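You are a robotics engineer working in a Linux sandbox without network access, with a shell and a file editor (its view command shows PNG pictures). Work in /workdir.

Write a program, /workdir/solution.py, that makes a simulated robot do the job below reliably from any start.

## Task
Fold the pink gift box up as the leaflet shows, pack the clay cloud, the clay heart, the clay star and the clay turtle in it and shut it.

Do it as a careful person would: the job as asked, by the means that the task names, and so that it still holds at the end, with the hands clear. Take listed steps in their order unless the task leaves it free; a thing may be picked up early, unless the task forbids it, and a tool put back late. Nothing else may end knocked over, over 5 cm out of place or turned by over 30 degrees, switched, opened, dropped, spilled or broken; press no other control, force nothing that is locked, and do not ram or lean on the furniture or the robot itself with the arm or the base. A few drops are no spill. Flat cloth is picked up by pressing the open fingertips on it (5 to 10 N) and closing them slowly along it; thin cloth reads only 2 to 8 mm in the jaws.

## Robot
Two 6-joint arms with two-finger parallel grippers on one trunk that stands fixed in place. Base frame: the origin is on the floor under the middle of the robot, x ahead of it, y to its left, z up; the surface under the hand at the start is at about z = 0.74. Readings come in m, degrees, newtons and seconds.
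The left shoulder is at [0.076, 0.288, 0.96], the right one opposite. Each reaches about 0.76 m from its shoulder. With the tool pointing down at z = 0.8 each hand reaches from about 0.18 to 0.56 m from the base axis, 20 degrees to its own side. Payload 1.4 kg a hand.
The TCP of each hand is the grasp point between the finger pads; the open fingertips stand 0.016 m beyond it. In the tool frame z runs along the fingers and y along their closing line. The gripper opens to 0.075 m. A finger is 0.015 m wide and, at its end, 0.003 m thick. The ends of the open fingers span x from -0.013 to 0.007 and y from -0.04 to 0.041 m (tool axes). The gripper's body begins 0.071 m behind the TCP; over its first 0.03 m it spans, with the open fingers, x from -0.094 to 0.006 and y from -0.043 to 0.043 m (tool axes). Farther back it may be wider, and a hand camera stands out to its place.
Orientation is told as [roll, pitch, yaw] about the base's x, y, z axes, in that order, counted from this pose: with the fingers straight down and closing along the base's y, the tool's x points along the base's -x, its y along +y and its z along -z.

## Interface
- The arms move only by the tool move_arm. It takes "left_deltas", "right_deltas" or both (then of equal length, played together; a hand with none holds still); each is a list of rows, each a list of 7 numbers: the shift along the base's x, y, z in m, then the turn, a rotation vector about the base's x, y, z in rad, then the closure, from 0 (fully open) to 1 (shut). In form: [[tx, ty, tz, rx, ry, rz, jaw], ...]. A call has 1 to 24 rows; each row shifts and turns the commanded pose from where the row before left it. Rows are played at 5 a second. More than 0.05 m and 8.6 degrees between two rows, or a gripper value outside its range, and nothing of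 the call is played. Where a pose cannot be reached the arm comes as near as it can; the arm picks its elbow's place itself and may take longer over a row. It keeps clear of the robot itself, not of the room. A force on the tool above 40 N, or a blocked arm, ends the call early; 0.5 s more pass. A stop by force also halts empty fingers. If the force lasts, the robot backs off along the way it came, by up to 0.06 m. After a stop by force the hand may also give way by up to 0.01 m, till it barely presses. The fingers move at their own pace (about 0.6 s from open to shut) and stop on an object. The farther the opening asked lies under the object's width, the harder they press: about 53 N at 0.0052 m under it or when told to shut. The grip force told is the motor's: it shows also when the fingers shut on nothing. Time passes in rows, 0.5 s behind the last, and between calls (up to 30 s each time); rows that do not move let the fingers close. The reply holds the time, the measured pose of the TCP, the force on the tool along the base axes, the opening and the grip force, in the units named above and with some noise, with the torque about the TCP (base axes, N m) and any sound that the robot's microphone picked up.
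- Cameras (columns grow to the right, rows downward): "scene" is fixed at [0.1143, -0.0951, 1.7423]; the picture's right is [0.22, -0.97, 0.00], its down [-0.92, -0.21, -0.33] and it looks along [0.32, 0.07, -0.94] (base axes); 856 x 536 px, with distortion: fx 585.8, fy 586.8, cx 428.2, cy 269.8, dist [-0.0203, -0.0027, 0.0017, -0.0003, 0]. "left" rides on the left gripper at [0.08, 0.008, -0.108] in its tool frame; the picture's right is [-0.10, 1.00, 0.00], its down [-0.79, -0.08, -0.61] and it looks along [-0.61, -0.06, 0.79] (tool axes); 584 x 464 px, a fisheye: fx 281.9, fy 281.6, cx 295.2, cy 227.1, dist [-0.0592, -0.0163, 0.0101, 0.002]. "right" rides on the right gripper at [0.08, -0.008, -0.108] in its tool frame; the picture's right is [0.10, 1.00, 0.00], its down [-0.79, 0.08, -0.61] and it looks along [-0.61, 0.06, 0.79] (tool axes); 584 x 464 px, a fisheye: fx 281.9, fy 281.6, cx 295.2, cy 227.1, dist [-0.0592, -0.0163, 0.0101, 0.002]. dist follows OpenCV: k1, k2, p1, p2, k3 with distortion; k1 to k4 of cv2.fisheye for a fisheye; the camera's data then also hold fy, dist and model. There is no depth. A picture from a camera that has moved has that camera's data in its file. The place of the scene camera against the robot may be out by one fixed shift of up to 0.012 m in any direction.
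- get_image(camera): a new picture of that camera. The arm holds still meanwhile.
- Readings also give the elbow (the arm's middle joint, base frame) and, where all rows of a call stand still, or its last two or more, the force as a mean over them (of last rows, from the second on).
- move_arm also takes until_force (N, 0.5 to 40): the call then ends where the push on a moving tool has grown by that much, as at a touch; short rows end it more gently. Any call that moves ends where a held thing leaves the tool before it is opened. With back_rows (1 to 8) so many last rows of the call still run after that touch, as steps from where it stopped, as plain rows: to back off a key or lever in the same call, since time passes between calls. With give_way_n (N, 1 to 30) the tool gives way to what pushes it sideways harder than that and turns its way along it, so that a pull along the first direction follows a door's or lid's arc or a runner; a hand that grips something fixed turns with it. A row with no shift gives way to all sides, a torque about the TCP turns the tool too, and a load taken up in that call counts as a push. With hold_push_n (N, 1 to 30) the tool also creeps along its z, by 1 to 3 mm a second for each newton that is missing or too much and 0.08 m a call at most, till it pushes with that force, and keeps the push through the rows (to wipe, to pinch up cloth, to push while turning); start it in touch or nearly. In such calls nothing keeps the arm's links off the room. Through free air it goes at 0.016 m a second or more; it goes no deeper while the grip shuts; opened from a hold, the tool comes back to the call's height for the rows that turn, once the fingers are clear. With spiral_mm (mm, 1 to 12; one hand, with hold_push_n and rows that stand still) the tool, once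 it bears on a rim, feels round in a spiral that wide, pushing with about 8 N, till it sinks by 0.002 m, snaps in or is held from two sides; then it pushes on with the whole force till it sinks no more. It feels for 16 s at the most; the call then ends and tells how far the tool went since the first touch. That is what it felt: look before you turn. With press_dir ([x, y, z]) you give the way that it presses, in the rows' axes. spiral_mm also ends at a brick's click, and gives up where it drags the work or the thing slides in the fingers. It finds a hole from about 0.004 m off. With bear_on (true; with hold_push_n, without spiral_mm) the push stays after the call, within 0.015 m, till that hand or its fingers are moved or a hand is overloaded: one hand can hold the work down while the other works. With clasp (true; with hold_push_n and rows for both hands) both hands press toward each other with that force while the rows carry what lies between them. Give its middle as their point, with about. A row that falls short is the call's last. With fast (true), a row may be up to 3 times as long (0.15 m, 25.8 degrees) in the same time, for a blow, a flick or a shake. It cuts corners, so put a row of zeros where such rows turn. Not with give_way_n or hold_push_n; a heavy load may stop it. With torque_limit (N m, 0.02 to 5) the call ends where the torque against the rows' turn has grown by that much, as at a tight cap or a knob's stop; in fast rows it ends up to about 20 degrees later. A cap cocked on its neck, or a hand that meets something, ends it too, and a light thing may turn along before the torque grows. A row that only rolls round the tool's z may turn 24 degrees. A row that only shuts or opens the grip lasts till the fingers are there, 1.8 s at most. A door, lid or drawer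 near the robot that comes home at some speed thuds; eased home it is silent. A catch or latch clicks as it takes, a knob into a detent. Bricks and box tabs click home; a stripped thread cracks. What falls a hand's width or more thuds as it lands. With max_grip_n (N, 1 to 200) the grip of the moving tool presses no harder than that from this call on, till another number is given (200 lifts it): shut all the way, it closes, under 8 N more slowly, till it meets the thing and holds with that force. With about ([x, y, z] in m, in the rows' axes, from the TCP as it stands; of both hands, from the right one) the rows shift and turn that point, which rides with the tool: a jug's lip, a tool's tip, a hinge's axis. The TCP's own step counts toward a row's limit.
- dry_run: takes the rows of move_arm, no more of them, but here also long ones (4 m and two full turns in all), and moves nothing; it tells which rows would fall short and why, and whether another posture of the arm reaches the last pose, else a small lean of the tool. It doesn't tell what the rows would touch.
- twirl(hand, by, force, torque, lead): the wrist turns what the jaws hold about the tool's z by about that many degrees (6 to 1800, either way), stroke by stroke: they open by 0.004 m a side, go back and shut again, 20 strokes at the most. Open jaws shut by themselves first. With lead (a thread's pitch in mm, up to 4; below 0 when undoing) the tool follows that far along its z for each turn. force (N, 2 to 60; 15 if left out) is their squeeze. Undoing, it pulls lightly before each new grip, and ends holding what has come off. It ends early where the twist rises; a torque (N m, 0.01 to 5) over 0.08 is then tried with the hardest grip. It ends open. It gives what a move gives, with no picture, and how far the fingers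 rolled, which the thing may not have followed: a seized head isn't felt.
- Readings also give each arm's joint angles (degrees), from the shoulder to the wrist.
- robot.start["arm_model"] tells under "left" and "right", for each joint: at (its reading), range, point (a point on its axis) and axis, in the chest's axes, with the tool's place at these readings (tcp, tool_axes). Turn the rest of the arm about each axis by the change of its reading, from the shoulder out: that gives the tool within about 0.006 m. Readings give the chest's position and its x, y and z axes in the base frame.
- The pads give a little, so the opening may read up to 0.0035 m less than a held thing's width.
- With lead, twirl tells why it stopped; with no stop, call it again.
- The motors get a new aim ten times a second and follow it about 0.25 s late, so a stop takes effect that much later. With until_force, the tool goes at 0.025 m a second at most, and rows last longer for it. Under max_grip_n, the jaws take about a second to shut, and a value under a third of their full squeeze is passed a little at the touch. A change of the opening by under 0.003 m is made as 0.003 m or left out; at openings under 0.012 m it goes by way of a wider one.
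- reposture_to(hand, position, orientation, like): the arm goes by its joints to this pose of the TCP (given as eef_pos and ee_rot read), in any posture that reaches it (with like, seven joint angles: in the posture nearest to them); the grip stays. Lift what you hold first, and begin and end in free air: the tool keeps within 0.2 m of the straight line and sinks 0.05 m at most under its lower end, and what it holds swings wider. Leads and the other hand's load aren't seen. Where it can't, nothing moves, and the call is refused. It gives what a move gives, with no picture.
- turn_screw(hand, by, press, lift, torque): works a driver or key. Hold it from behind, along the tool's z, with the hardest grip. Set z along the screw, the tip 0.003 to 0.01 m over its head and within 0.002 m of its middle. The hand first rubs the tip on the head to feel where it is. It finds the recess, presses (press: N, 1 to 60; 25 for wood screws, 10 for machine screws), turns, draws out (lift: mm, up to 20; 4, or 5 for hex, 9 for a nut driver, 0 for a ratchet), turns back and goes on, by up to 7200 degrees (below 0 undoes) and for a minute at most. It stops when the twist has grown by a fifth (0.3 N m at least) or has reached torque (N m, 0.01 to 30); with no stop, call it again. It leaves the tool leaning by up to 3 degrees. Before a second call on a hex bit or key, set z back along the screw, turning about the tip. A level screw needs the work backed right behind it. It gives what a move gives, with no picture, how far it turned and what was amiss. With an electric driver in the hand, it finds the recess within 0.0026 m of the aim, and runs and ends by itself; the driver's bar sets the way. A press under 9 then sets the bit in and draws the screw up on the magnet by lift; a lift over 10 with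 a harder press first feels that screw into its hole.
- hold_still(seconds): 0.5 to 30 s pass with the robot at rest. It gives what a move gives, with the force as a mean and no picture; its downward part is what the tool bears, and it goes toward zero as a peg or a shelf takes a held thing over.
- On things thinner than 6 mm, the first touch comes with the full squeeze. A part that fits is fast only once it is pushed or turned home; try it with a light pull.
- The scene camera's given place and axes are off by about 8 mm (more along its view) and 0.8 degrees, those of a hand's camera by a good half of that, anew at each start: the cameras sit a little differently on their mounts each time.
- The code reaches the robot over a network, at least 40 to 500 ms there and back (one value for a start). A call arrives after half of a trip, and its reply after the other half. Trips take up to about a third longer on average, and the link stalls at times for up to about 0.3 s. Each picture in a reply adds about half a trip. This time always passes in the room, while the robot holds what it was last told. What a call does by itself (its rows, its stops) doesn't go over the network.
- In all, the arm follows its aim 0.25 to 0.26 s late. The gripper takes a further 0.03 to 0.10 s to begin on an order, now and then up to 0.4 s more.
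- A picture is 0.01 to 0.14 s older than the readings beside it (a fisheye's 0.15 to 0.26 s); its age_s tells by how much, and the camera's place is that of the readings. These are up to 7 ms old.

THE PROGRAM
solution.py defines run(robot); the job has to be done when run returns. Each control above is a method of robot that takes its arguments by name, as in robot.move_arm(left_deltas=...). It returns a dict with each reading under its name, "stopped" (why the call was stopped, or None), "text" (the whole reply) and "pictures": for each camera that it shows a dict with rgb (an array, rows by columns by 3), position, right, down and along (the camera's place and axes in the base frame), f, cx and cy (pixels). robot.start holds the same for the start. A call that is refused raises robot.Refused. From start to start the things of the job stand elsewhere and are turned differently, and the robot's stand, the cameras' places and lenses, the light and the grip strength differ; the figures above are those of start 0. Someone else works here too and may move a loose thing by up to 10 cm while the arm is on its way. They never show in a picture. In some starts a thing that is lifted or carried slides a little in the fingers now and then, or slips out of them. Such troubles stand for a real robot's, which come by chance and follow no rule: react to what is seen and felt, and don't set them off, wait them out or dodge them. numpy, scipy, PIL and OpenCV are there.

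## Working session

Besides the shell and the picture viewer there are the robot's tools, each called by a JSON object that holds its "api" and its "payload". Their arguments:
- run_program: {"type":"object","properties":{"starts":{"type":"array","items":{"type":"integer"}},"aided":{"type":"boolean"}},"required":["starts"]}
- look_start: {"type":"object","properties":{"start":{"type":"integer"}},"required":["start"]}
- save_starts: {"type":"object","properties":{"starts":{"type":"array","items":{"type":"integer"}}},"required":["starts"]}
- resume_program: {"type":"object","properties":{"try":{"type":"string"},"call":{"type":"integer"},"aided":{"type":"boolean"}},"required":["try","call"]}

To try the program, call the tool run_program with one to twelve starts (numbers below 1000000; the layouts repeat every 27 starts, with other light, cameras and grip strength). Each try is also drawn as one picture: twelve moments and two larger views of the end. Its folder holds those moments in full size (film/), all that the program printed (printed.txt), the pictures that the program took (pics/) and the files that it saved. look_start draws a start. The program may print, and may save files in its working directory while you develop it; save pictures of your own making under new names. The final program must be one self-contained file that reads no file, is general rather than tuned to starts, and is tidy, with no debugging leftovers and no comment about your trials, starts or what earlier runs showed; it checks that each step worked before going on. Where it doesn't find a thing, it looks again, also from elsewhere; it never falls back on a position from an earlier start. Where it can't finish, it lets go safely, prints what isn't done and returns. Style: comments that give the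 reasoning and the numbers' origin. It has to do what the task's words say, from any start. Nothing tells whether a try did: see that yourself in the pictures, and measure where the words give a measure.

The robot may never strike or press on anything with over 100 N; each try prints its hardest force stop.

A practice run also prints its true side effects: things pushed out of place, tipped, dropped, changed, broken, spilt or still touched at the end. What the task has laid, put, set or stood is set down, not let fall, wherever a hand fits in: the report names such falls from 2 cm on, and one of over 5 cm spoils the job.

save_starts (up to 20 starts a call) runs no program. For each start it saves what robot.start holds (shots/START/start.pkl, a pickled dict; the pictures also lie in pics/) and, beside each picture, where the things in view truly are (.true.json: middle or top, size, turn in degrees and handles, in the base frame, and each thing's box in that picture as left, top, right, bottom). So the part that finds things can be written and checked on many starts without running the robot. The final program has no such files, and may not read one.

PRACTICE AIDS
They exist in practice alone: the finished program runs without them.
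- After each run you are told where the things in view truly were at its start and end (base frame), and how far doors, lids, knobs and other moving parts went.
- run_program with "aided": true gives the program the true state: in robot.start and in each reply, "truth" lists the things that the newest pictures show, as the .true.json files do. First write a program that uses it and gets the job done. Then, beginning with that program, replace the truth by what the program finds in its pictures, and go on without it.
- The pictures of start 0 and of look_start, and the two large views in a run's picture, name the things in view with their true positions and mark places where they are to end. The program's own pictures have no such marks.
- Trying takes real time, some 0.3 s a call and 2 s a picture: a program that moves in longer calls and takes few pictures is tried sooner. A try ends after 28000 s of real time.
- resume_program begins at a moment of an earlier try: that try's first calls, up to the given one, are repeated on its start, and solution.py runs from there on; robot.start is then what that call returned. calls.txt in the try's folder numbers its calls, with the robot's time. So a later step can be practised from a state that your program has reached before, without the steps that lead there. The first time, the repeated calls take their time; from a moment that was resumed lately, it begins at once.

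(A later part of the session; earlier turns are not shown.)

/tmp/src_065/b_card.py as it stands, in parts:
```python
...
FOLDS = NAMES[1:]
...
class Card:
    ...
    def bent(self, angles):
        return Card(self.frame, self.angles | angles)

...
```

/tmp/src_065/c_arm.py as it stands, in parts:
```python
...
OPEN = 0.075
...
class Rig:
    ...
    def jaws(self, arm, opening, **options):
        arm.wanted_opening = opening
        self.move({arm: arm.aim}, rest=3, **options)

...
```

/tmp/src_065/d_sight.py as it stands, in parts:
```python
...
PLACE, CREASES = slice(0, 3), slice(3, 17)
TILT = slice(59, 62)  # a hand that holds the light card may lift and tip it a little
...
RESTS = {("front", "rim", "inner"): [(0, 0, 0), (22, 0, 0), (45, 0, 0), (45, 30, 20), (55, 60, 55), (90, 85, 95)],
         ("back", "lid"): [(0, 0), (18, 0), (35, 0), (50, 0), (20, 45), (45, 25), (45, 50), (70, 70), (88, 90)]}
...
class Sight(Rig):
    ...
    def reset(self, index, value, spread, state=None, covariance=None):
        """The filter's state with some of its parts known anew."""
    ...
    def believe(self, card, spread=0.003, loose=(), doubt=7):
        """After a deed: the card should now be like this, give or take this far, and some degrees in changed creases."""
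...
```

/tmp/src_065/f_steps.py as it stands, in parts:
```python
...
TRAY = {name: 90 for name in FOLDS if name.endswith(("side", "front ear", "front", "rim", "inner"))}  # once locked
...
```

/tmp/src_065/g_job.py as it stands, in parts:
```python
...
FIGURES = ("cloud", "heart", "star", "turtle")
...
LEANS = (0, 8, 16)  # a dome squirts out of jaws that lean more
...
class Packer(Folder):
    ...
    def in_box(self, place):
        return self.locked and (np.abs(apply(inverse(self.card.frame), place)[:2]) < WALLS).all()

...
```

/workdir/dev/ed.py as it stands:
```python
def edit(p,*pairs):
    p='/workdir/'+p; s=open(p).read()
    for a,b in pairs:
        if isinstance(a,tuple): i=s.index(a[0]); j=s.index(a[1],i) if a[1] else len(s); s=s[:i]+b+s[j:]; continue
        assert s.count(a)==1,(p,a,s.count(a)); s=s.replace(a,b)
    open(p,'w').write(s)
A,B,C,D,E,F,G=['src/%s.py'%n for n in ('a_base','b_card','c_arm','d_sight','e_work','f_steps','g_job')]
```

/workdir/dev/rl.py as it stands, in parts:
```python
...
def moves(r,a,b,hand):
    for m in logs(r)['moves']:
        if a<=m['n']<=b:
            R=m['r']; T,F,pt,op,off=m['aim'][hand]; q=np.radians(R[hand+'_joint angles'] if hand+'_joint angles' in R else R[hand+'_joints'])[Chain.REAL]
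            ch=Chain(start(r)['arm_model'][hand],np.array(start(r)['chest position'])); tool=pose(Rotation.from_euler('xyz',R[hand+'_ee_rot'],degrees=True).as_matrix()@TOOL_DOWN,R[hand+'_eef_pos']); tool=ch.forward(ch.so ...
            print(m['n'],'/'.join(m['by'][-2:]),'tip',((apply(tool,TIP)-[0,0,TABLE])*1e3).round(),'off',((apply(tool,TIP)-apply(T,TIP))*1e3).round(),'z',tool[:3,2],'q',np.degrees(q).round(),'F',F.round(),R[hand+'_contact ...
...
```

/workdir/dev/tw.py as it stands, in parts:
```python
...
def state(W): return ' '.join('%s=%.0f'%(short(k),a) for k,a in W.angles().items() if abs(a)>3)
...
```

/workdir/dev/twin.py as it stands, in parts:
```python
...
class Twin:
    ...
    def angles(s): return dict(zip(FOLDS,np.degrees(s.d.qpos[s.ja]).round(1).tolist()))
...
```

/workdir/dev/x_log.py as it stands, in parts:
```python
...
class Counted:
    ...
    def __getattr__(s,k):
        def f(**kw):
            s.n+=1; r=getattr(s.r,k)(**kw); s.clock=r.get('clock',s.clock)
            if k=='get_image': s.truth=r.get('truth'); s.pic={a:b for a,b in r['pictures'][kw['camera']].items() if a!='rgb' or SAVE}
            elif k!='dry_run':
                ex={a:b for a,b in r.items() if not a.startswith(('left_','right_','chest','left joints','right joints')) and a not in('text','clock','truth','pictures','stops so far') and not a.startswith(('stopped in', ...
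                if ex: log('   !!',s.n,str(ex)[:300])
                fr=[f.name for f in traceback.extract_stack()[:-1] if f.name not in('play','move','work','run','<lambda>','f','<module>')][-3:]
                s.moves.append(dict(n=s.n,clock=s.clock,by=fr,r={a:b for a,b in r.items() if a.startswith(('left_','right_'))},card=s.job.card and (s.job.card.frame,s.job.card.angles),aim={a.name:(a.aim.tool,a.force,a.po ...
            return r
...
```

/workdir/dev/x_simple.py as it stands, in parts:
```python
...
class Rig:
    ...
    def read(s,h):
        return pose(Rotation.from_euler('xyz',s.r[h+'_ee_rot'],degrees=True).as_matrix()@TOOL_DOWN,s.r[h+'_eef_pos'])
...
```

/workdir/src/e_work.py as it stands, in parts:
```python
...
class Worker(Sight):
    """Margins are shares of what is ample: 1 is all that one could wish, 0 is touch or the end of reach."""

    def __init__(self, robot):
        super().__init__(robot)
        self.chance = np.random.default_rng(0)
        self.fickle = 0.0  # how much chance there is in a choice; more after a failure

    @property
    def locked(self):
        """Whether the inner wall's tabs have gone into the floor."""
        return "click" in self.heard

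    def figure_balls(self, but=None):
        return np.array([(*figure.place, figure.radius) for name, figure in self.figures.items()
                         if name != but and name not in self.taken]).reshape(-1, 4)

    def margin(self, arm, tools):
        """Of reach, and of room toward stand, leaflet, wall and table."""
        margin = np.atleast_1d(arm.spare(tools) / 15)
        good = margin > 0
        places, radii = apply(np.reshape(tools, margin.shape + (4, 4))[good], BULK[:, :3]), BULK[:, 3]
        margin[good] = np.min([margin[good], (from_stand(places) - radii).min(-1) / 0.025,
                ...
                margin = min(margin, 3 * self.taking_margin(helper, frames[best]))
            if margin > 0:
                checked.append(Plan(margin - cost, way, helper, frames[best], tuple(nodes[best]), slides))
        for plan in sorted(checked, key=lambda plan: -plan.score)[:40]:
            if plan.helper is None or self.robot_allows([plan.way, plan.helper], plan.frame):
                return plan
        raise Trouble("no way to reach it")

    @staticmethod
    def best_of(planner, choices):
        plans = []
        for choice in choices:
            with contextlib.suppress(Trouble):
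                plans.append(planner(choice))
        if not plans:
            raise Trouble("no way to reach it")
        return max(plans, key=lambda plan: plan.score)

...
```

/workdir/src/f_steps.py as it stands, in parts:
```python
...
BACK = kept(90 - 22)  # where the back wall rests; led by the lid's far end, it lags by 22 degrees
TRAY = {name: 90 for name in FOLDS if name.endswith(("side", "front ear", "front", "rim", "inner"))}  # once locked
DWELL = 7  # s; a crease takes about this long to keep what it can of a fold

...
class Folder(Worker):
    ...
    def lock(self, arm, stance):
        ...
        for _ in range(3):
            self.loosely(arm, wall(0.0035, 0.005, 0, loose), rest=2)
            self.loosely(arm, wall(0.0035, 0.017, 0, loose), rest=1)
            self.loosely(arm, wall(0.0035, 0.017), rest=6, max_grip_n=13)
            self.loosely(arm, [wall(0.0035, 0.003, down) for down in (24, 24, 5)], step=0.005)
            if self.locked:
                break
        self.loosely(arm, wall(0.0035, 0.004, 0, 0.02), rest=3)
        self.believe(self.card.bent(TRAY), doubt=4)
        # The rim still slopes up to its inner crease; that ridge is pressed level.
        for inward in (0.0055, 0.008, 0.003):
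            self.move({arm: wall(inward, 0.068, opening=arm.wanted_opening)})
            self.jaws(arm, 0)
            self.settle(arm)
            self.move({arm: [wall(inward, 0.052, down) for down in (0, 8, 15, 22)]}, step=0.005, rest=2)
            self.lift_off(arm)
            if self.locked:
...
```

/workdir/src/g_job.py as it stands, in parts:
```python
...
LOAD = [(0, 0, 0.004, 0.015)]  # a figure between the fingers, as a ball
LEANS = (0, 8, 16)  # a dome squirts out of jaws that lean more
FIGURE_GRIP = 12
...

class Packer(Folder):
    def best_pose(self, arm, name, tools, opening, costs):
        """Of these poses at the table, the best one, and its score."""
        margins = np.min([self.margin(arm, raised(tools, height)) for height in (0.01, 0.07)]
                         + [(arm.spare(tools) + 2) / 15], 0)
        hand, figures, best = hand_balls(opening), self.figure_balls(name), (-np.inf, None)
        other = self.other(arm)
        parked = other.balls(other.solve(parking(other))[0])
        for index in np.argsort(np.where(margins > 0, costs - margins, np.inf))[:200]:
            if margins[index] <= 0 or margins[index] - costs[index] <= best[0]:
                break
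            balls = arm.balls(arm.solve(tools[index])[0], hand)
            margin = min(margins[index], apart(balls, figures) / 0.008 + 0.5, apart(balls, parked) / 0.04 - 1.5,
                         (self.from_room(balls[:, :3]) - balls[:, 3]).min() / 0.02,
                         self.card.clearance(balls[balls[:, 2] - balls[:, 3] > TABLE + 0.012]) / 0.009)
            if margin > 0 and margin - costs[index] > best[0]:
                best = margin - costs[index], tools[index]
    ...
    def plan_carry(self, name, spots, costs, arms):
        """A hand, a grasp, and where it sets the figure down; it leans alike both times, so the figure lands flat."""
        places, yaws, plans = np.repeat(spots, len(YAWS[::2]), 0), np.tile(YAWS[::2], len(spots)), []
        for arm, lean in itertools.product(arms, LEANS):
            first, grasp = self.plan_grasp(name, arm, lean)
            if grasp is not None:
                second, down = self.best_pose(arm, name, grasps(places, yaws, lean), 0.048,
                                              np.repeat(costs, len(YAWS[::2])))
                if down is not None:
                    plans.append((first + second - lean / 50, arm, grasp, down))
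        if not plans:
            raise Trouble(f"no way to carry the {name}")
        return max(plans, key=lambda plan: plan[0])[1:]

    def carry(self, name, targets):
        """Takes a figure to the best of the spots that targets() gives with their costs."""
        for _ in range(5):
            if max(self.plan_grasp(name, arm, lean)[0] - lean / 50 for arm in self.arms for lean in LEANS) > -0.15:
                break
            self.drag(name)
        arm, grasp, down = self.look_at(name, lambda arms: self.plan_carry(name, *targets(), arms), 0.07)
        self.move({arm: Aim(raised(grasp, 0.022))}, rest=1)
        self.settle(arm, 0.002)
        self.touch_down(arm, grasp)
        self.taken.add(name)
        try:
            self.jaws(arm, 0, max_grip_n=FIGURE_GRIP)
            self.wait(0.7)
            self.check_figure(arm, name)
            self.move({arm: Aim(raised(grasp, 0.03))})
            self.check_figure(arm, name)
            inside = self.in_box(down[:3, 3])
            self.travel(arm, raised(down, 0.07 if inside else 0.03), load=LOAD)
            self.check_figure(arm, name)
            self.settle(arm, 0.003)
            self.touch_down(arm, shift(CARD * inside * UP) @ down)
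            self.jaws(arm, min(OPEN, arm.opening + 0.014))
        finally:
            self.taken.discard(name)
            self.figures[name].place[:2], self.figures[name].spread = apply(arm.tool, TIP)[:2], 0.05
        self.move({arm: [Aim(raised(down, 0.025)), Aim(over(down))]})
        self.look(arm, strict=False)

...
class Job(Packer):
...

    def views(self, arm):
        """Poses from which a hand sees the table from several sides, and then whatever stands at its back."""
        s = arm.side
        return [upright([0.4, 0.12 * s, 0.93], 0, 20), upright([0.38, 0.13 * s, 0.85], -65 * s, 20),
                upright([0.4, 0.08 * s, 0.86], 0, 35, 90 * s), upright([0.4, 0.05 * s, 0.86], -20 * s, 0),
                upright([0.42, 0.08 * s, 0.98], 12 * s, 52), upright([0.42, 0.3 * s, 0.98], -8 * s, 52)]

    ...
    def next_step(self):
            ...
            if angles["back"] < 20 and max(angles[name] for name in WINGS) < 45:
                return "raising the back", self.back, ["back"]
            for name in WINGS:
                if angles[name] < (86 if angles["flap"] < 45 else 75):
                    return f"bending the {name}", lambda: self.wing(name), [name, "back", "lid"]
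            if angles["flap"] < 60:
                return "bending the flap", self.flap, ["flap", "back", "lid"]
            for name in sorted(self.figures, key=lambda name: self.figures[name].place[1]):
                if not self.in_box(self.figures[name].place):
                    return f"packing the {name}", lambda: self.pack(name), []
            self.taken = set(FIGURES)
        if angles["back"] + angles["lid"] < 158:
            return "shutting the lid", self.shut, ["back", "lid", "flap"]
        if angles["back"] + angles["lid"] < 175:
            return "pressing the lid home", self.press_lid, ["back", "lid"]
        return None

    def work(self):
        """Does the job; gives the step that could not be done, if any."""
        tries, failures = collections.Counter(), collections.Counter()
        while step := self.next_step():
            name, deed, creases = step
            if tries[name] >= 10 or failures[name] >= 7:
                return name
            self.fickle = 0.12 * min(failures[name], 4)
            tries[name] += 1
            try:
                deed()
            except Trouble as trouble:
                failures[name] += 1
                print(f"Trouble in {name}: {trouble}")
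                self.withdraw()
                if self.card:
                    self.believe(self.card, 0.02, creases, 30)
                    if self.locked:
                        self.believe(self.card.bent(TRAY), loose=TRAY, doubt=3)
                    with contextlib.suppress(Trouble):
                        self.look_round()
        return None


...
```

View /workdir/pics/a.jpg

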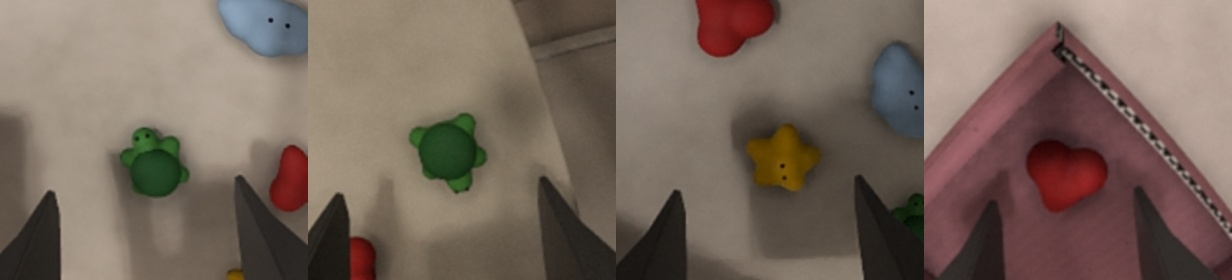

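```bash
cd /workdir; cat > /tmp/e.py <<'E'
exec(open('/workdir/dev/ed.py').read())
edit(G,("LEANS = (0, 8, 16)  # a dome squirts out of jaws that lean more","LEANS = (0, 7, 14)  # a dome tends to squirt out of jaws that lean, so a lean costs much"),
("plans.append((first + second - lean / 50,","plans.append((first + second - lean / 14,"),
("[0] - lean / 50 for arm in self.arms for lean in LEANS) > -0.15:","[0] - lean / 14 for arm in self.arms for lean in LEANS) > -0.5:"),
("""            self.jaws(arm, min(OPEN, arm.opening + 0.014))
""","""            self.jaws(arm, min(OPEN, arm.opening + 0.014))
            self.set_down.add(name)
"""),
("""        self.taken.add(name)
        try:""","""        self.taken.add(name)
        self.set_down.discard(name)
        try:"""),
("""class Packer(Folder):
""","""class Packer(Folder):
    def __init__(self, robot):
        super().__init__(robot)
        self.left_end = self.right_end = None  # between these the table is known to bear a figure
        self.aside = None  # beyond this y a figure is out of the card's way
        self.left_lying = set()  # figures for which there is no better place
        self.set_down = set(FIGURES)  # all but those that have slipped out of a hand since

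"""),
(("    def __init__(self, robot):\n        super().__init__(robot)\n        self.left_end = self.right_end = None  # between these the table is known to bear a figure\n        self.aside = None  # beyond this y a figure is out of the card's way\n        self.left_lying = set()  # figures for which there is no better place\n\n","    def views"),""),
("if not self.in_box(self.figures[name].place):\n                    return f\"packing","if not self.in_box(self.figures[name].place) or name not in self.set_down:\n                    return f\"packing"))
E
python /tmp/e.py; for s in 7 10 12 15 17 18 21 24 25 14 6; do grep -A1 "^Trouble" runs/065_start$s/log.txt | grep -v "^--" | paste - - | grep -v "star.*left the tool\|is not in the" | sed -E "s/\('<lambda>', [0-9]+\), //; s/[(',)]//g; s/Trouble in //; s/stopped in//; s/the readings are.*measured one//; s/; the commanded pose is now the measured one//; s/approached as far as the arm can//; s/move [0-9]+ play [0-9]+//; s/^/$s /" | cut -c1-190; done | uniq -f12
```

```text
7 rolling the front over: the card does not look as it should	   at 331 [front 1871 hover 1434 look 988]
7 rolling the front over: the card does not look as it should	   at 355 [front 1867 bring 1490 slide 1497 take 1466 hover 1434 look 988]
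7 rolling the front over: the card does not look as it should	   at 379 [front 1871 hover 1434 look 988]
7 rolling the front over: the card does not look as it should	   at 403 [front 1867 bring 1490 slide 1497 take 1466 hover 1434 look 988]
7 rolling the front over: the card does not look as it should	   at 424 [front 1867 bring 1490 slide 1497 take 1466 hover 1434 look 988]
7 rolling the front over: the card does not look as it should	   at 445 [front 1867 bring 1490 slide 1497 take 1466 hover 1434 look 988]
7 rolling the front over: the card does not look as it should	   at 469 [front 1871 hover 1434 look 988]
10 bending the left wing: the right hand has no hold of the card	   at 451 [wing 1947 crease 1783 pinch_first 1772 g 2440 clamp 1443 check_grip 1448]
10 shutting the lid:  row 3 left hand: the held thing left the tool	   at 724 [shut 1993 park 1402 travel 1396 ]
12 folding 4 ears: the card does not look as it should	   at 203 [ears 1836 crease 1782 bring 1492 take 1466 hover 1434 look 988]
12 folding 4 ears: the card does not look as it should	   at 225 [ears 1836 crease 1782 bring 1490 slide 1497 take 1466 hover 1434 look 988]
12 folding 3 ears: the card does not look as it should	   at 290 [ears 1836 crease 1782 bring 1490 slide 1497 take 1466 hover 1434 look 988]
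12 packing the star: left hand out of reach 	   at 672 [pack 2236 carry 2161 drag 2128 loosely 621 ]
12 shutting the lid: the card does not look as it should	   at 775 [shut 1985 hover 1434 look 988]
15 putting the turtle aside:  row 1 left hand: the force on the tool passed its limit at 40 N 	   at 127 [put_aside 2215 carry 2168 jaws 613 ]
15 folding 4 ears: the card does not look as it should	   at 230 [ears 1836 crease 1782 bring 1490 slide 1497 take 1466 hover 1434 look 988]
15 folding 4 ears: the card does not look as it should	   at 252 [ears 1836 crease 1782 bring 1492 take 1466 hover 1434 look 988]
15 folding 4 ears: the card does not look as it should	   at 274 [ears 1836 crease 1782 bring 1490 slide 1497 take 1466 hover 1434 look 988]
15 folding 4 ears: the right hand cannot reach that far	   at 301 [ears 1836 crease 1782 bring 1490 slide 1505 move 553]
15 folding 4 ears: the card does not look as it should	   at 324 [ears 1836 crease 1782 bring 1490 slide 1497 take 1466 hover 1434 look 988]
15 folding 4 ears: the card does not look as it should	   at 346 [ears 1836 crease 1782 bring 1490 slide 1497 take 1466 hover 1434 look 988]
17 raising the first side: the blank slips off the finger	   at 176 [first_side 1666]
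17 raising the first side: the right hand has no hold of the card	   at 212 [first_side 1670 g 2440 clamp 1443 check_grip 1448]
18 packing the cloud: left hand out of reach 	   at 612 [pack 2236 carry 2178 jaws 613 ]
21 raising the first side: the blank slips off the finger	   at 183 [first_side 1666]
21 raising the first side: the left hand has no hold of the card	   at 208 [first_side 1670 g 2440 clamp 1443 check_grip 1448]
21 raising the first side: no way to reach it	   at 236 [first_side 1673 fold_side 1706 choose 2420 choose 1332]
21 raising the first side:  row 6 left hand: the force on the tool passed its limit at 40 N 	   at 258 [first_side 1663 press 1525 ]
21 raising the front: the right hand has no hold of the card	   at 451 [raise_front 1848 crease 1783 pinch_first 1772 g 2440 clamp 1443 check_grip 1448]
21 raising the front: the right hand has no hold of the card	   at 486 [raise_front 1848 crease 1783 pinch_first 1772 g 2440 clamp 1443 check_grip 1448]
21 packing the turtle:  row 8 left hand: the held thing left the tool	   at 726 [pack 2236 carry 2174 travel 1396 ]
24 rolling the front over: right hand out of reach 	   at 403 [front 1870 press 1525 ]
24 packing the heart: left hand out of reach 	   at 668 [pack 2236 carry 2178 jaws 613 ]
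25 raising the first side:  row 10 left hand: the force on the tool passed its limit at 40 N 	   at 175 [first_side 1665 <genexpr> 1665 prop_up 1688 ]
14 raising the first side: left hand out of reach 	   at 228 [first_side 1673 fold_side 1719 loosely 621 ]
14 folding 2 ears:  row 9 right hand: the held thing left the tool	   at 341 [ears 1836 crease 1784 follow 1749 ]
14 raising the front: the left hand has no hold of the card	   at 438 [raise_front 1848 crease 1783 pinch_first 1772 g 2440 clamp 1443 check_grip 1448]
14 raising the front: the left hand has no hold of the card	   at 475 [raise_front 1848 crease 1783 pinch_first 1772 g 2440 clamp 1443 check_grip 1448]
14 raising the front: the left hand has no hold of the card	   at 513 [raise_front 1848 crease 1783 pinch_first 1772 g 2440 clamp 1443 check_grip 1448]
14 raising the front: the left hand has no hold of the card	   at 551 [raise_front 1848 crease 1783 pinch_first 1772 g 2440 clamp 1443 check_grip 1448]
14 raising the front: the left hand has no hold of the card	   at 589 [raise_front 1848 crease 1783 pinch_first 1772 g 2440 clamp 1443 check_grip 1448]
6 raising the front: the right hand has no hold of the card	   at 389 [raise_front 1848 crease 1783 pinch_first 1772 g 2440 clamp 1443 check_grip 1448]
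6 packing the turtle:  row 6 left hand: the held thing left the tool	   at 635 [pack 2236 carry 2174 travel 1396 ]
```

```bash
cd /workdir; grep -h "BAD" runs/065_start{7,12,15}/log.txt | cut -c1-130; cat dev/v4.py | cut -c1-250; python dev/v4.py 2>&1 | tail -1
```

```text
   look 331 l BAD 86/33 x5 [-9 -2  1] back=5-5
   look 355 l BAD 108/49 x5 [-6 -1  0] back=5-5
   look 379 l BAD 83/38 x5 [-8  0  0] back=5-5
   look 403 l BAD 109/48 x5 [-6 -1 -1] back=5-5
   look 424 l BAD 108/49 x5 [-6 -1 -1] back=5-5
   look 445 l BAD 108/49 x5 [-6  0 -1] back=5-5
   look 469 l BAD 88/36 x5 [-6  0  0] back=5-5
   look 203 l BAD 96/43 x5 [16 11  1] ls=85+5
   look 225 l BAD 102/41 x5 [13  5  1] rfe=-10+74 lbe=-8+8
   look 290 l BAD 94/37 x5 [10  6  0] 
   look 775 l BAD 100/38 x7 [ 9 12  2] tilt 9 front=90-10
   look 230 l BAD 74/36 x5 [10 10  0] back=5-5
   look 252 l BAD 81/48 x5 [3 4 0] lbe=-10+50 back=5-5
   look 274 l BAD 84/52 x5 [2 3 0] ls=86+5 lbe=-10+49 back=5-5 rbe=-9-5
   look 324 l BAD 84/64 x5 [1 3 1] lbe=-10+17 back=6-6 rbe=-9-5
   look 346 l BAD 76/57 x5 [1 2 0] ls=83+5 lbe=-10+13 back=6-6
# python dev/v4.py RUN:n ...  -> pics/a.jpg with the edges of a fresh fit from the logged prior
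exec(open('/workdir/dev/rl.py').read())
def setup(r,n,L=None):
    L=L or logs(r); e=[e for e in L['looks'] if e['n']==n][0]; S=job(r,max(n,60)); p=pic(S,r,e)
    for a in S.arms: a.mount=e['arms'][a.name][3]
    S.state,S.covariance=[x.copy() for x in e['prior']]; S.card=S.card_of(S.state,True); S.holder=e['held'] or None
    return S,p,e
def err(S,e,lim=3.5):
    T=e['truth']; d=flat_place(S.card.frame)-T.get('place',flat_place(S.card.frame)); d[2]=(d[2]+180)%360-180
    return '%s %s'%((d*[1e3,1e3,1]).round().astype(int),' '.join('%s=%.0f%+.0f'%(k,v,S.card.angles[k]-v) for k,v in T['angles'].items() if abs(S.card.angles[k]-v)>lim))
if __name__=='__main__':
    ims=[]
    for a in sys.argv[1:]:
        r,n=a.split(':'); r=r if 'start' in r else '063_start'+r; S,p,e=setup(r,int(n))
        S.state,S.covariance=S.reset(p.errors.start+np.arange(6,12),0,POSTURE) if p.arm else (S.state,S.covariance)
        S.state,S.covariance=S.reset(TILT,0,[0.005,0.05,0.05] if S.holder else 1e-4)
        f=S.fit(p,S.state,S.covariance); print("back %.1f"%np.degrees(f.state[6]),end=" "); S.card=S.card_of(f.state,True); print(a,f.right,f.wrong,err(S,e),'tilt',e['truth'].get('tilt'),(f.state[TILT]*[1e3,57,57]).round(1))
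        ims.append(draw(S,p,f.state,a))
    sheet(ims,cols=3,scale=.95)
IndexError: list index out of range
```

```bash
cd /workdir; sed -n 1,153p src/d_sight.py
```

```text
# ---------------------------------------------------------------------------
# Seeing. One Kalman filter holds the card's place and creases together with
# the errors of the arms' readings and of the cameras' places. It is fed with
# the edges of the pink card, which each picture is searched for near where
# the filter expects them.
# ---------------------------------------------------------------------------
PLACE, CREASES = slice(0, 3), slice(3, 17)
TILT = slice(59, 62)  # a hand that holds the light card may lift and tip it a little
# For each hand: lasting errors of the joints, errors of this posture only, and the camera's mount.
ERRORS = {"left": slice(17, 35), "right": slice(35, 53), "scene": slice(53, 59)}
POSTURE = np.radians([0.12, 0.15, 0.15, 0.35, 0.35, 0.35])
HAND_SPREAD = [*np.radians([1.8, 1.2, 1.2, 3.3, 3, 3]), *POSTURE, *[0.0013] * 3, *[0.006] * 3]
SPREAD = np.array([0.015, 0.015, 0.07, *[0.004] * 14, *HAND_SPREAD * 2, *[0.008] * 3, *[0.014] * 3, *[1e-4] * 3])
FIGURE_HEIGHT = 0.018
EDGE_ON = 0.1  # sine of the angle under which a panel is too thin to show its colour
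# Where creases may have come to rest when their step went wrong; those that are worked together are tried together.
RESTS = {("front", "rim", "inner"): [(0, 0, 0), (22, 0, 0), (45, 0, 0), (45, 30, 20), (55, 60, 55), (90, 85, 95)],
         ("back", "lid"): [(0, 0), (18, 0), (35, 0), (50, 0), (20, 45), (45, 25), (45, 50), (70, 70), (88, 90)]}
RESTS |= {(name,): [-8, 15, 40, 65, 88] for name in FOLDS if name not in sum(RESTS, ())}


def lineage(name):
    return [name] + lineage(PANELS[name].parent) if name else []


CARRIED_BY = np.array([[fold in lineage(name) for fold in FOLDS] for name in NAMES])


def sample(image, pixels, outside):
    return cv2.remap(image.astype("float32"), pixels.astype("float32"), None, cv2.INTER_LINEAR, borderValue=outside)


def twists(axes, pivots):
    """For turns about these axes: the turn, and the speed of the point at the origin."""
    return np.hstack([axes, np.cross(pivots, axes)])


class Picture(View):
    """A picture sorted into pink, unknown (the robot is in the way) and the rest."""

    def __init__(self, picture, arm, blockers):
        super().__init__(picture)
        self.arm, self.joints = arm, arm and arm.joints
        self.errors = ERRORS[arm.name if arm else "scene"]
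        rgb = cv2.GaussianBlur(self.rgb.astype("float32"), (0, 0), 0.8)
        self.magenta = rgb @ np.float32([1, -2, 1])
        red, green, blue = np.moveaxis(np.log(rgb + 4), -1, 0)
        # A colour cast trades red for blue, so their sum tells the card (0.39) from the table (0) in any light.
        vivid = np.ptp(rgb, axis=-1) > 14
        self.colours = {"heart": vivid & (red - green > 0.95), "star": vivid & (green - blue > 0.65) & (red > green),
                        "turtle": vivid & (green - red > 0.2) & (green - blue > 0.2),
                        "cloud": vivid & (blue - red > 0.1) & (green - blue < 0.1)}
        self.pink = vivid & (red + blue - 2 * green > 0.22) & (red - green > 0.18) & ~self.colours["heart"]
        self.bright = bright = rgb.max(-1)
        coloured = self.pink | np.any(list(self.colours.values()), 0)
        self.dark = (bright < 0.36 * np.percentile(bright, 88)) & ~coloured
        arms, near = np.zeros((2, *bright.shape), "uint8")
        for *place, radius in moved(blockers, inverse(self.frame)):
            if place[2] > 0.03:
                scale = self.focal[0] / (norm(place) if self.fisheye else place[2])
                for mask, more in ((arms, 0.012), (near, 0.05)):
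                    cv2.circle(mask, tuple(map(int, self.project(np.array(place)))), int((radius + more) * scale), 1, -1)
        # Deep shadow is as dark as the robot, which in a hand's picture fills the part from the fingertips down.
        near[int(self.project(apply(inverse(arm.mount), TIP))[1]) - 35 if arm else 0:] = 1
        border = ndimage.binary_dilation(ndimage.binary_opening(bright < 8, iterations=3), iterations=6)
        self.unknown = self.dark & (near > 0) | (arms > 0) & ~coloured | border

    def fingertips(self, expected):
        """The pixels of the two open fingertips: the top of the black that rises from below."""
        found = []
        for centre in expected:
            steps = np.arange(-30, 30, 0.25)
            patch = sample(self.rgb[..., 0], centre + np.stack(np.meshgrid(steps, steps), -1), 0)
            parts = ndimage.label(patch < np.percentile(patch, [2, 70]).mean())[0]
            rows, columns = np.nonzero(parts == np.bincount(parts[-1], parts[-1] > 0).argmax())
            found.append(centre + [steps[columns[rows < rows.min() + 8]].mean(), steps[rows.min()]])
        return np.array(found)


class Edges:
    """Where a picture should show pink card end: against the room, or at a cut edge, which shows grey."""

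    def __init__(self, card, camera, picture):
        eye, frames = camera[:3, 3], card.onto[EDGE_PANEL]
        face = CARD * (apply(card.into, eye)[EDGE_PANEL, 2] > CARD / 2)
        local = EDGE_POINT + np.where(EDGE_CUT, face, CARD / 2)[:, None] * UP
        points = np.einsum("nij,nj->ni", frames[:, :3, :3], local) + frames[:, :3, 3]
        normals = np.einsum("nij,nj->ni", frames[:, :3, :3], EDGE_NORMAL)
        rays, far = unit(points - eye), norm(points - eye)
        tangents = np.cross(frames[:, :3, 2], normals)
        across = unit(np.cross(tangents, rays))
        across *= np.sign(dot(across, normals))[:, None]
        points = points + across * (CARD / 2 * ~EDGE_CUT)[:, None]  # a crease is round

        def pixels(points):
            return picture.project(apply(inverse(camera), points))

        centres = pixels(points)
        outward = unit(pixels(points + 1e-4 * tangents) - centres + 1e-9)[:, ::-1] * [1, -1]
        scale = dot(pixels(points + 1e-4 * across) - centres, outward) / 1e-4  # pixels for each m
        outward, scale = outward * np.sign(scale)[:, None], np.abs(scale) + 1e-6
        aside = across * (0.003 + 2.5 / scale.clip(100))[:, None]
        inside, outside = card.ranges(eye, points - aside), card.ranges(eye, points + aside)
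        grey = CARD * np.maximum(0, -dot(normals, rays)) * EDGE_CUT * scale
        facing = np.abs(dot(frames[:, :3, 2], rays))
        shown = ((card.ranges(eye, points) > 1 - 0.004 / far) & ((outside == np.inf) | (grey > 1.6))
                 & ((inside < np.inf) | (facing < EDGE_ON) & (grey > 1.6))
                 & ((points - eye) @ camera[:3, 2] > 0.25 * far)
                 & (centres > 2).all(1) & (centres < np.array(picture.pink.shape[::-1]) - 3).all(1))
        self.picture, self.panels, self.free = picture, EDGE_PANEL[shown], outside[shown] == np.inf
        self.centres, self.outward, self.scale, self.grey = centres[shown], outward[shown], scale[shown], grey[shown]
        self.facing = facing[shown]
        self.levers = np.hstack([np.cross(points, across), across])[shown] * self.scale[:, None]

    def along(self, image, steps, outside=0):
        return sample(image, self.centres[:, None] + steps[..., None] * self.outward[:, None], outside)

    def find(self, widths):
        """For each point, how many pixels farther out the likeliest end of pink lies; nan if there is none."""
        picture, most = self.picture, int(2.5 * widths.max()) + 2
        steps = np.arange(-most, most + 1.0)
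        drop = self.along(picture.magenta, steps - 1) - self.along(picture.magenta, steps + 1)
        share = drop / np.maximum(self.along(picture.magenta, steps - 2.5), 15)
        beyond = steps + self.grey[:, None] + 4
        fits = ((drop >= np.maximum(np.roll(drop, 1, 1), np.roll(drop, -1, 1))) & (share > 0.2)
                & (self.along(picture.pink, steps - 2.5) > 0.6) & (self.along(picture.unknown, beyond, 1) < 0.4)
                & ((self.along(picture.pink, beyond) < 0.4) | ~self.free[:, None]))
        # A panel seen edge-on shows no colour; it is a dark line, which can be told only against a light ground.
        rise = self.along(picture.bright, beyond - 3) - self.along(picture.bright, beyond - 5)
        darker = rise / np.maximum(self.along(picture.bright, beyond), 15)
        line = ((rise >= np.maximum(np.roll(rise, 1, 1), np.roll(rise, -1, 1))) & (darker > 0.15) & self.free[:, None]
                & (self.along(picture.pink | picture.unknown, beyond, 1) < 0.4) & (self.along(picture.unknown, beyond - 9) < 0.4))
        drop, share, fits = np.where(self.facing[:, None] < EDGE_ON, [rise, darker, line], [drop, share, fits])
        scores = fits * np.minimum(share, 0.45) * np.exp(-0.5 * (steps / widths[:, None]) ** 2)
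        rows, best = np.arange(len(scores)), scores[:, 1:-1].argmax(1) + 1
        before, peak, after = (drop[rows, best + k] for k in (-1, 0, 1))
        fine = np.clip(0.5 * (before - after) / (before - 2 * peak + after - 1e-6), -0.5, 0.5)
        return np.where(scores[rows, best] > 0.01, steps[best] + fine, np.nan)

    def verdict(self):
        """How many points the picture bears out, and how many it belies."""
        slack = 2.5 + 0.0015 * self.scale
        steps = np.column_stack([-slack, slack + self.grey + 1])
        pink = self.along(self.picture.pink, steps) > 0.5
        known = self.along(self.picture.unknown, steps, 1) < 0.5
        met = np.abs(self.find(np.full(len(slack), 2.5))) < slack
        wrong = known[:, 0] & ~pink[:, 0] & (self.facing > 0.2) | self.free & pink[:, 1]
        lineless = ~self.free & pink.all(1) & (self.grey > 2.5)
        return met.sum(), (wrong & ~met).sum() + 0.5 * (lineless & ~met).sum()
```

```bash
cd /workdir; sed -n 217,345p src/d_sight.py; python dev/v4.py 065_start7:355 065_start12:203 065_start15:230 065_start7:331 065_start12:290 065_start12:775 | cut -c1-200
```

```text
    def fit(self, picture, mean, covariance):
        """Iterated Kalman update; the search for edges narrows from round to round."""
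        state, prior = mean.copy(), np.linalg.inv(covariance)
        for number in range(10):
            card, (camera, moves) = self.card_of(state), self.camera(picture, state)
            edges = Edges(card, camera, picture)
            if len(edges.panels) < 5:
                return Fit(0, 0, mean, covariance)
            hinges = np.array([card.axes(name) for name in FOLDS])
            slopes = np.zeros((len(edges.panels), len(state)))
            shifts, turns = edges.levers[:, 3:], edges.levers @ twists(np.eye(3), card.frame[:3, 3]).T
            slopes[:, PLACE] = np.column_stack([shifts[:, :2], turns[:, 2]])
            slopes[:, TILT] = np.column_stack([shifts[:, 2], turns[:, :2]])
            slopes[:, CREASES] = edges.levers @ twists(-hinges[:, :3, 1], hinges[:, :3, 3]).T * CARRIED_BY[edges.panels]
            slopes[:, picture.errors] = -edges.levers @ moves.T
            widths = np.clip(np.sqrt(dot(slopes @ covariance, slopes)).clip(max=22) * 1.3 * 0.68 ** number, 1.6, None)
            misses = edges.find(widths)
            found, misses, step = np.isfinite(misses), np.nan_to_num(misses), 0 * state
            # Neighbouring points share their errors, so each counts as three times as unsure as it is.
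            noise = 9 * (0.6 ** 2 + (0.0006 * edges.scale) ** 2) + widths ** 2
            for _ in range(4):
                weights = found / noise / (1 + ((misses - slopes @ step) / widths) ** 2) ** 2
                information = prior + slopes.T * weights @ slopes
                step = np.linalg.solve(information, slopes.T @ (weights * misses) + prior @ (mean - state))
            state = state + step
        return Fit(*Edges(self.card_of(state), self.camera(picture, state)[0], picture).verdict(),
                   state, np.linalg.inv(information))

    def fit_all(self, pictures, state, covariance):
        """One picture after the other; nothing is learnt from those that do not fit."""
        fits = []
        for picture in pictures:
            if picture.arm:
                state, covariance = self.reset(picture.errors.start + np.arange(6, 12), 0, POSTURE, state, covariance)
            fits.append(self.fit(picture, state, covariance))
            if fits[-1].fair:
                state, covariance = fits[-1][2:]
        return Fit(sum(fit.right for fit in fits), sum(fit.wrong for fit in fits), state, covariance)

    def reset(self, index, value, spread, state=None, covariance=None):
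        """The filter's state with some of its parts known anew."""
        state = (self.state if state is None else state).copy()
        covariance = (self.covariance if covariance is None else covariance).copy()
        index = np.arange(len(state))[index]
        covariance[index], covariance[:, index] = 0, 0
        state[index], covariance[index, index] = value, np.square(spread)
        return state, covariance

    def seeds(self, pictures, around, far, turned):
        """The few places within this distance and turn that put most of the card on pink."""
        shape = Card(np.eye(4), self.card.angles if self.card else None)
        points = np.vstack([apply(shape.frames[name], 0.8 * panel.rim[::2] + 0.2 * panel.rim.mean(0))
                            for name, panel in PANELS.items()])
        steps = np.linspace(-far, far, 25)
        places = around + np.array(list(itertools.product(steps, steps, np.arange(-turned, turned + 1, 6))))
        scores = np.zeros(len(places))
        for picture in pictures:
            worth = cv2.GaussianBlur(np.where(picture.pink, 1.0, -1.5 * ~picture.unknown), (0, 0), 4)
            frames = inverse(self.camera(picture)[0]) @ place_at(*places.T)
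            for part in np.array_split(np.arange(len(places)), 1 + len(places) // 3000):
                scores[part] += sample(worth, picture.project(apply(frames[part], points)), 0).sum(1)
        found = []
        for _ in range(3):
            found.append(places[scores.argmax()])
            scores[norm((places - found[-1]) / [0.03, 0.03, 15]) < 1] = -np.inf
        return [place * [1, 1, np.pi / 180] for place in found]

    def study(self, pictures, far=0.12, turned=30):
        """Fits the card to pictures; tells whether it is there as believed, or within this distance and turn."""
        state, covariance = self.reset(TILT, 0, [0.005, 0.05, 0.05] if self.holder else 1e-4)
        best = self.fit_creases(pictures, state, covariance)
        if not best.good:
            looser = np.zeros(len(state))
            looser[PLACE], looser[CREASES] = [0.008, 0.008, 0.05], np.radians(8) * (np.abs(state[CREASES]) > 0.1)
            back = np.radians(7) * np.eye(len(state))[CREASES.start + FOLDS.index("back")]
            for sign in (0, 1, -1) if self.card.angles["back"] > 12 else [0]:
                fit = self.fit_creases(pictures, state + sign * back, covariance + np.diag(looser ** 2))
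                best = fit if fit.score > best.score + 10 else best
        if not best.good:
            for seed in self.seeds(pictures, flat_place(self.card.frame), far, turned):
                fit = self.fit_creases(pictures, *self.reset(PLACE, seed, [0.012, 0.012, 0.07], state, covariance))
                if fit.good and fit.right > 45 and fit.score > best.score + 25:
                    best = fit
        if best.fair:
            self.adopt(best)
        return best.fair

    def adopt(self, fit):
        self.state, self.covariance = fit[2:]
        self.card = self.card_of(self.state, flat=True)
        for arm in self.arms:
            arm.offsets = self.state[ERRORS[arm.name]][:12].reshape(2, 6).sum(0)

    def fit_creases(self, pictures, *prior):
        """Creases that are all but unknown are tried at each of their likely rests."""
        best = self.fit_all(pictures, *prior)
        for names, rests in RESTS.items():
            index = [CREASES.start + FOLDS.index(name) for name in names]
            if prior[1][index, index].max() > np.radians(20) ** 2:
                fits = [self.fit_all(pictures, *self.reset(index, np.radians(rest), 0.2, *prior)) for rest in rests]
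                scores = [fit.score for fit in fits]
                if np.ptp(scores) > 12 and max(scores) > best.score + 10:
                    best = fits[np.argmax(scores)]
                    prior = self.reset(index, best.state[index], 0.15, *prior)
        return best

    def believe(self, card, spread=0.003, loose=(), doubt=7):
        """After a deed: the card should now be like this, give or take this far, and some degrees in changed creases."""
        self.state[PLACE] = flat_place(card.frame) * [1, 1, np.pi / 180]
        self.covariance[PLACE, PLACE] += np.diag([1, 1, 60]) * spread ** 2
        for index, name in enumerate(FOLDS, CREASES.start):
            if name in loose or abs(card.angles[name] - self.card.angles[name]) > 0.5:
                self.state, self.covariance = self.reset([index], np.radians(card.angles[name]), np.radians(doubt))
            elif card.angles[name] > 5:
                # The lid's own weight and the least touch shift where the back wall rests.
                self.covariance[index, index] += np.radians(2.5 if name == "back" and card.angles[name] > 12 else 0.7) ** 2
        self.card = self.card_of(self.state, flat=True)

    def picture(self, arm, picture=None):
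        name = arm.name if arm else "scene"
        if picture is None:
            if arm:
                self.wait(0.5)  # a hand's picture is a quarter of a second old
            picture = self.robot.get_image(camera=name)["pictures"][name]
        return Picture(picture, arm, np.vstack([other.balls() for other in self.arms if other is not arm]))

    def look(self, arm, strict=True):
        """Looks with a hand's camera, or with the scene's; gives the names of the figures seen."""
back -0.1 065_start7:355 109 50.0 [-7 -1  0] back=5-5 tilt 0 [ 0. -0.  0.]
back -0.2 065_start12:203 96 43.0 [15  5  1] back=4-4 tilt 0 [ 0. -0.  0.]
back -0.1 065_start15:230 65 54.0 [ 7  2 -1] back=5-5 tilt 0 [ 0. -0. -0.]
back -0.1 065_start7:331 87 40.5 [-8 -1  0] back=5-5 tilt 0 [-0. -0.  0.]
back -0.0 065_start12:290 84 35.0 [14  3  1] back=4-4 tilt 0 [-0. -0.  0.]
back 31.6 065_start12:775 100 40.5 [11 13  0] front=90-10 left front ear=90-4 lid=-3+4 tilt 9 [3.4 1.6 0.2]
```

View /workdir/pics/a.jpg

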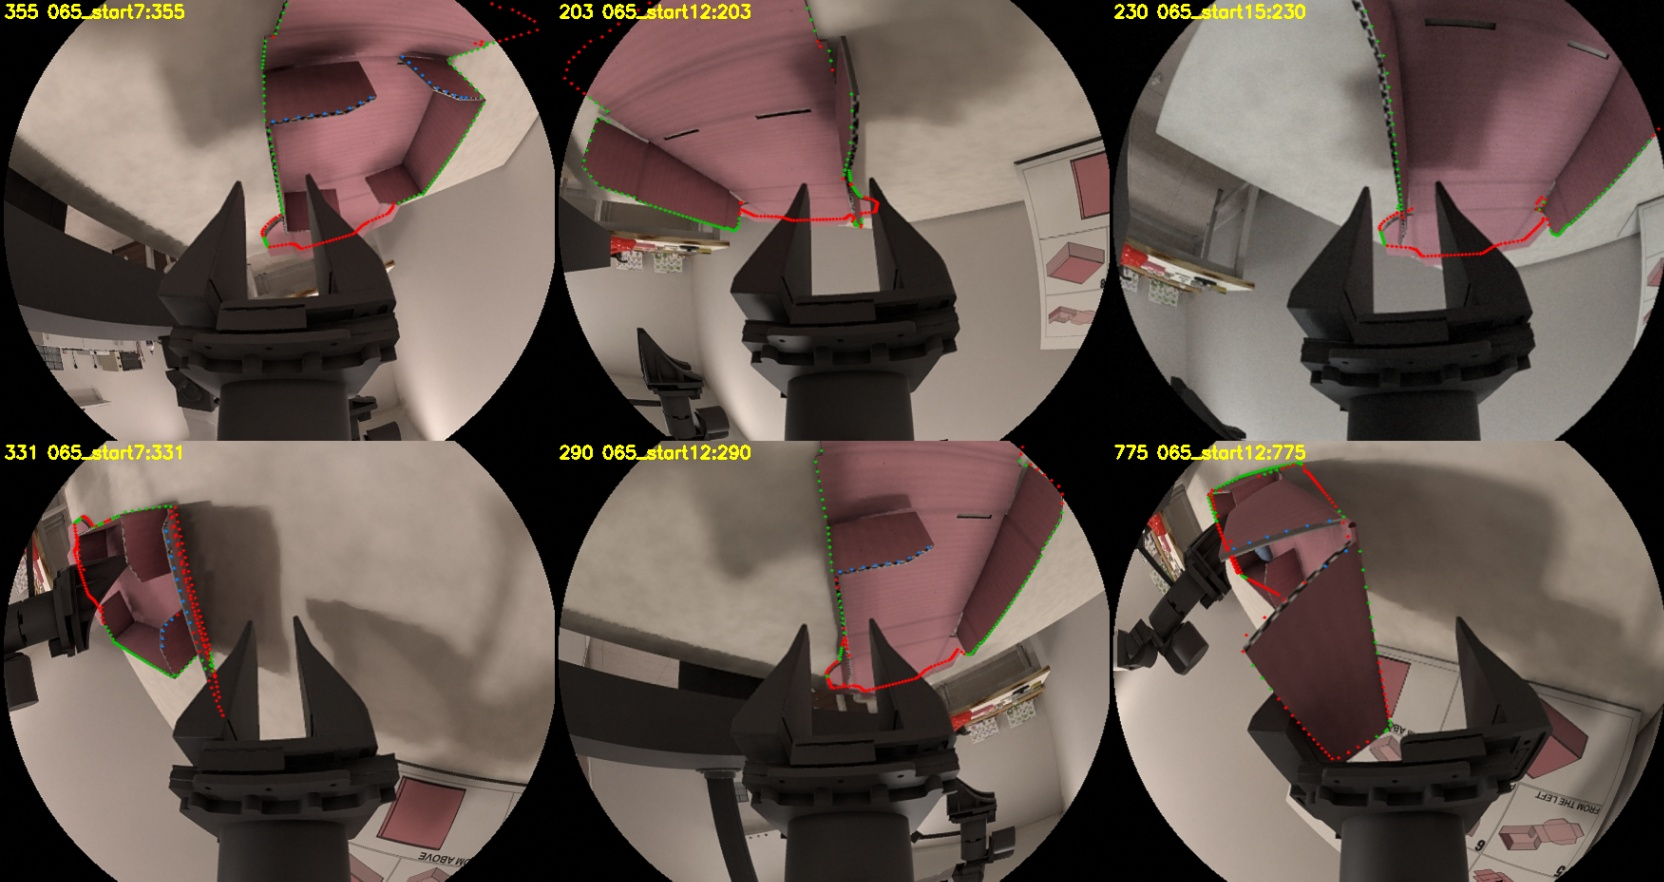

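```bash
cd /workdir; cat > /tmp/e.py <<'E'
exec(open('/workdir/dev/ed.py').read())
edit(D,("""np.radians(8) * (np.abs(state[CREASES]) > 0.1)
""","""np.radians(4 + 4 * (np.abs(state[CREASES]) > 0.1))
            looser[[CREASES.start + FOLDS.index(name) for name in TRAY if self.locked]] = 0
            looser[TILT] = np.array([0.008, 0.1, 0.1]) * bool(self.holder)
"""),
(("            if name in loose or abs(card.angles","        self.card = self.card_of(self.state, flat=True)\n\n    def picture"),
"""            if self.locked and name in TRAY:
                self.state, self.covariance = self.reset([index], np.pi / 2, np.radians(2 if name in ("rim", "inner") else 0.5))
            elif name in loose or abs(card.angles[name] - self.card.angles[name]) > 0.5:
                self.state, self.covariance = self.reset([index], np.radians(card.angles[name]), np.radians(doubt))
            elif max(card.angles.values()) > 10:
                # The lid's own weight and the least touch shift where the back wall rests.
                self.covariance[index, index] += np.radians(2.5 if name == "back" else 0.7) ** 2
"""),
("""    @staticmethod
    def card_of(""","""    @property
    def locked(self):
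        \"\"\"Whether the inner wall's tabs have gone into the floor.\"\"\"
        return "click" in self.heard

    @staticmethod
    def card_of("""),
("RESTS |= {(name,): [-8, 15, 40, 65, 88] for name in FOLDS if name not in sum(RESTS, ())}\n","RESTS |= {(name,): [-8, 15, 40, 65, 88] for name in FOLDS if name not in sum(RESTS, ())}\nTRAY = [name for name in FOLDS if name.endswith((\"side\", \"front ear\", \"front\", \"rim\", \"inner\"))]  # square once locked\n"))
edit(E,(("    @property\n    def locked","    def figure_balls"),""))
edit(F,(("TRAY = {name: 90","DWELL = 7"),""),("self.believe(self.card.bent(TRAY), doubt=4)","self.believe(self.card.bent(dict.fromkeys(TRAY, 90)), doubt=4)"))
edit(G,("""                    if self.locked:
                        self.believe(self.card.bent(TRAY), loose=TRAY, doubt=3)
""",""))
E
python /tmp/e.py; grep -h "!!.*out of reach" runs/065*/log.txt | cut -c1-330; python -c "
exec(open('dev/rl.py').read()); moves('065_start18',610,612,'left');moves('065_start24',402,403,'right'); moves('065_start14',227,228,'left');moves('065_start15',126,127,'left');moves('065_start21',257,258,'left');moves('065_start25',174,175,'left')" | cut -c1-200
```

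```text
   !! 672 {'left hand out of reach, approached as far as the arm can': "row 1 (row 1: the arm would meet the robot's body; short by 0.016 m and 3.0 degrees)"}
   !! 228 {'left hand out of reach, approached as far as the arm can': "row 4 (row 4: the arm would meet the robot's body; short by 0.021 m and 4.0 degrees)"}
   !! 612 {'left hand out of reach, approached as far as the arm can': "row 1 (row 1: the arm can't take that pose from this posture; short by 0.0 m and 4.0 degrees)"}
   !! 403 {'right hand out of reach, approached as far as the arm can': "row 7 (row 7: the arm would meet the robot's body; short by 0.013 m and 3.0 degrees)"}
   !! 423 {'right hand out of reach, approached as far as the arm can': "row 7 (row 7: the arm would meet the robot's body; short by 0.01 m and 2.0 degrees)"}
   !! 668 {'left hand out of reach, approached as far as the arm can': "row 1 (row 1: the arm can't take that pose from this posture; short by 0.0 m and 3.0 degrees)"}
610 carry/settle tip [448. -54.  69.] off [ 0.  1. -3.] z [ 0.27  0.   -0.96] q [ 42.  62.  45.  58. 102.  43.] F [0. 0. 0.] [-5.9, 5.3, -0.7] op 28.7 g 9.5
611 touch_down/loosely tip [445. -52.   3.] off [-2.  3. -1.] z [ 0.27  0.01 -0.96] q [ 42.  65.  53.  46. 102.  43.] F [ 0.  0. -4.] [4.5, -3.8, 6.4] op 28.7 g 9.4
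612 carry/jaws tip [445. -52.   5.] off [-2.  3.  1.] z [ 0.27  0.01 -0.96] q [ 42.  65.  53.  47. 102.  43.] F [ 0.  0. -4.] [0.4, -0.1, 0.1] op 42.7 g 0.1
403 front/press tip [ 345. -113.    2.] off [-7. -6. -3.] z [ 0.34  0.16 -0.92] q [ 28.  25. 135.   1.  92.  47.] F [  0.   0. -20.] [0.4, -2.0, 17.5] op 0.0 g 10.3
227 first_side/fold_side tip [411.  43.  18.] off [-2. -3.  0.] z [ 0.86  0.06 -0.5 ] q [ 60.  44. 121. -34. 139. -23.] F [ 0.  0. -3.] [-3.3, 2.8, 7.0] op 2.2 g 60.1
228 fold_side/loosely tip [405.  32.   6.] off [ -6. -10.  -6.] z [ 0.85  0.02 -0.52] q [ 62.  46. 121. -35. 138. -22.] F [ -4.  -4. -23.] [0.8, 2.5, 20.5] op 8.6 g 7.4
126 touch_down/loosely tip [310.  76.   3.] off [0. 0. 3.] z [ 0.  0. -1.] q [ 35.  34. 115.  31.  89.  74.] F [ 0.  0. -4.] [-1.4, 1.1, 7.9] op 69.5 g 0.1
127 carry/jaws tip [313.  73.   1.] off [ 3. -3.  1.] z [ 0.01 -0.01 -1.  ] q [ 35.  34. 115.  30.  89.  74.] F [ 0.  0. -4.] [0.5, -0.5, 0.8] op 54.0 g 0.1
258 first_side/press tip [341. -58.   5.] off [-3.  1. -0.] z [-0.01 -0.   -1.  ] q [46. 60. 64. 58. 90. 52.] F [  0.   0. -14.] [2.1, -0.2, 2.6] op 0.0 g 0.1
174 <genexpr>/prop_up tip [312.  19.   3.] off [-2.  2. -2.] z [ 0.06 -0.39 -0.92] q [ 34.  33. 128.   1.  71.  85.] F [  1.  -3. -14.] [-1.1, 5.0, 15.5] op 0.0 g 19.4
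175 <genexpr>/prop_up tip [314.  16.   7.] off [ 0. -2.  2.] z [ 0.06 -0.41 -0.91] q [ 34.  32. 128.   0.  70.  85.] F [  1.  -3. -14.] [2.0, -0.2, 1.3] op 0.0 g 0.0
```

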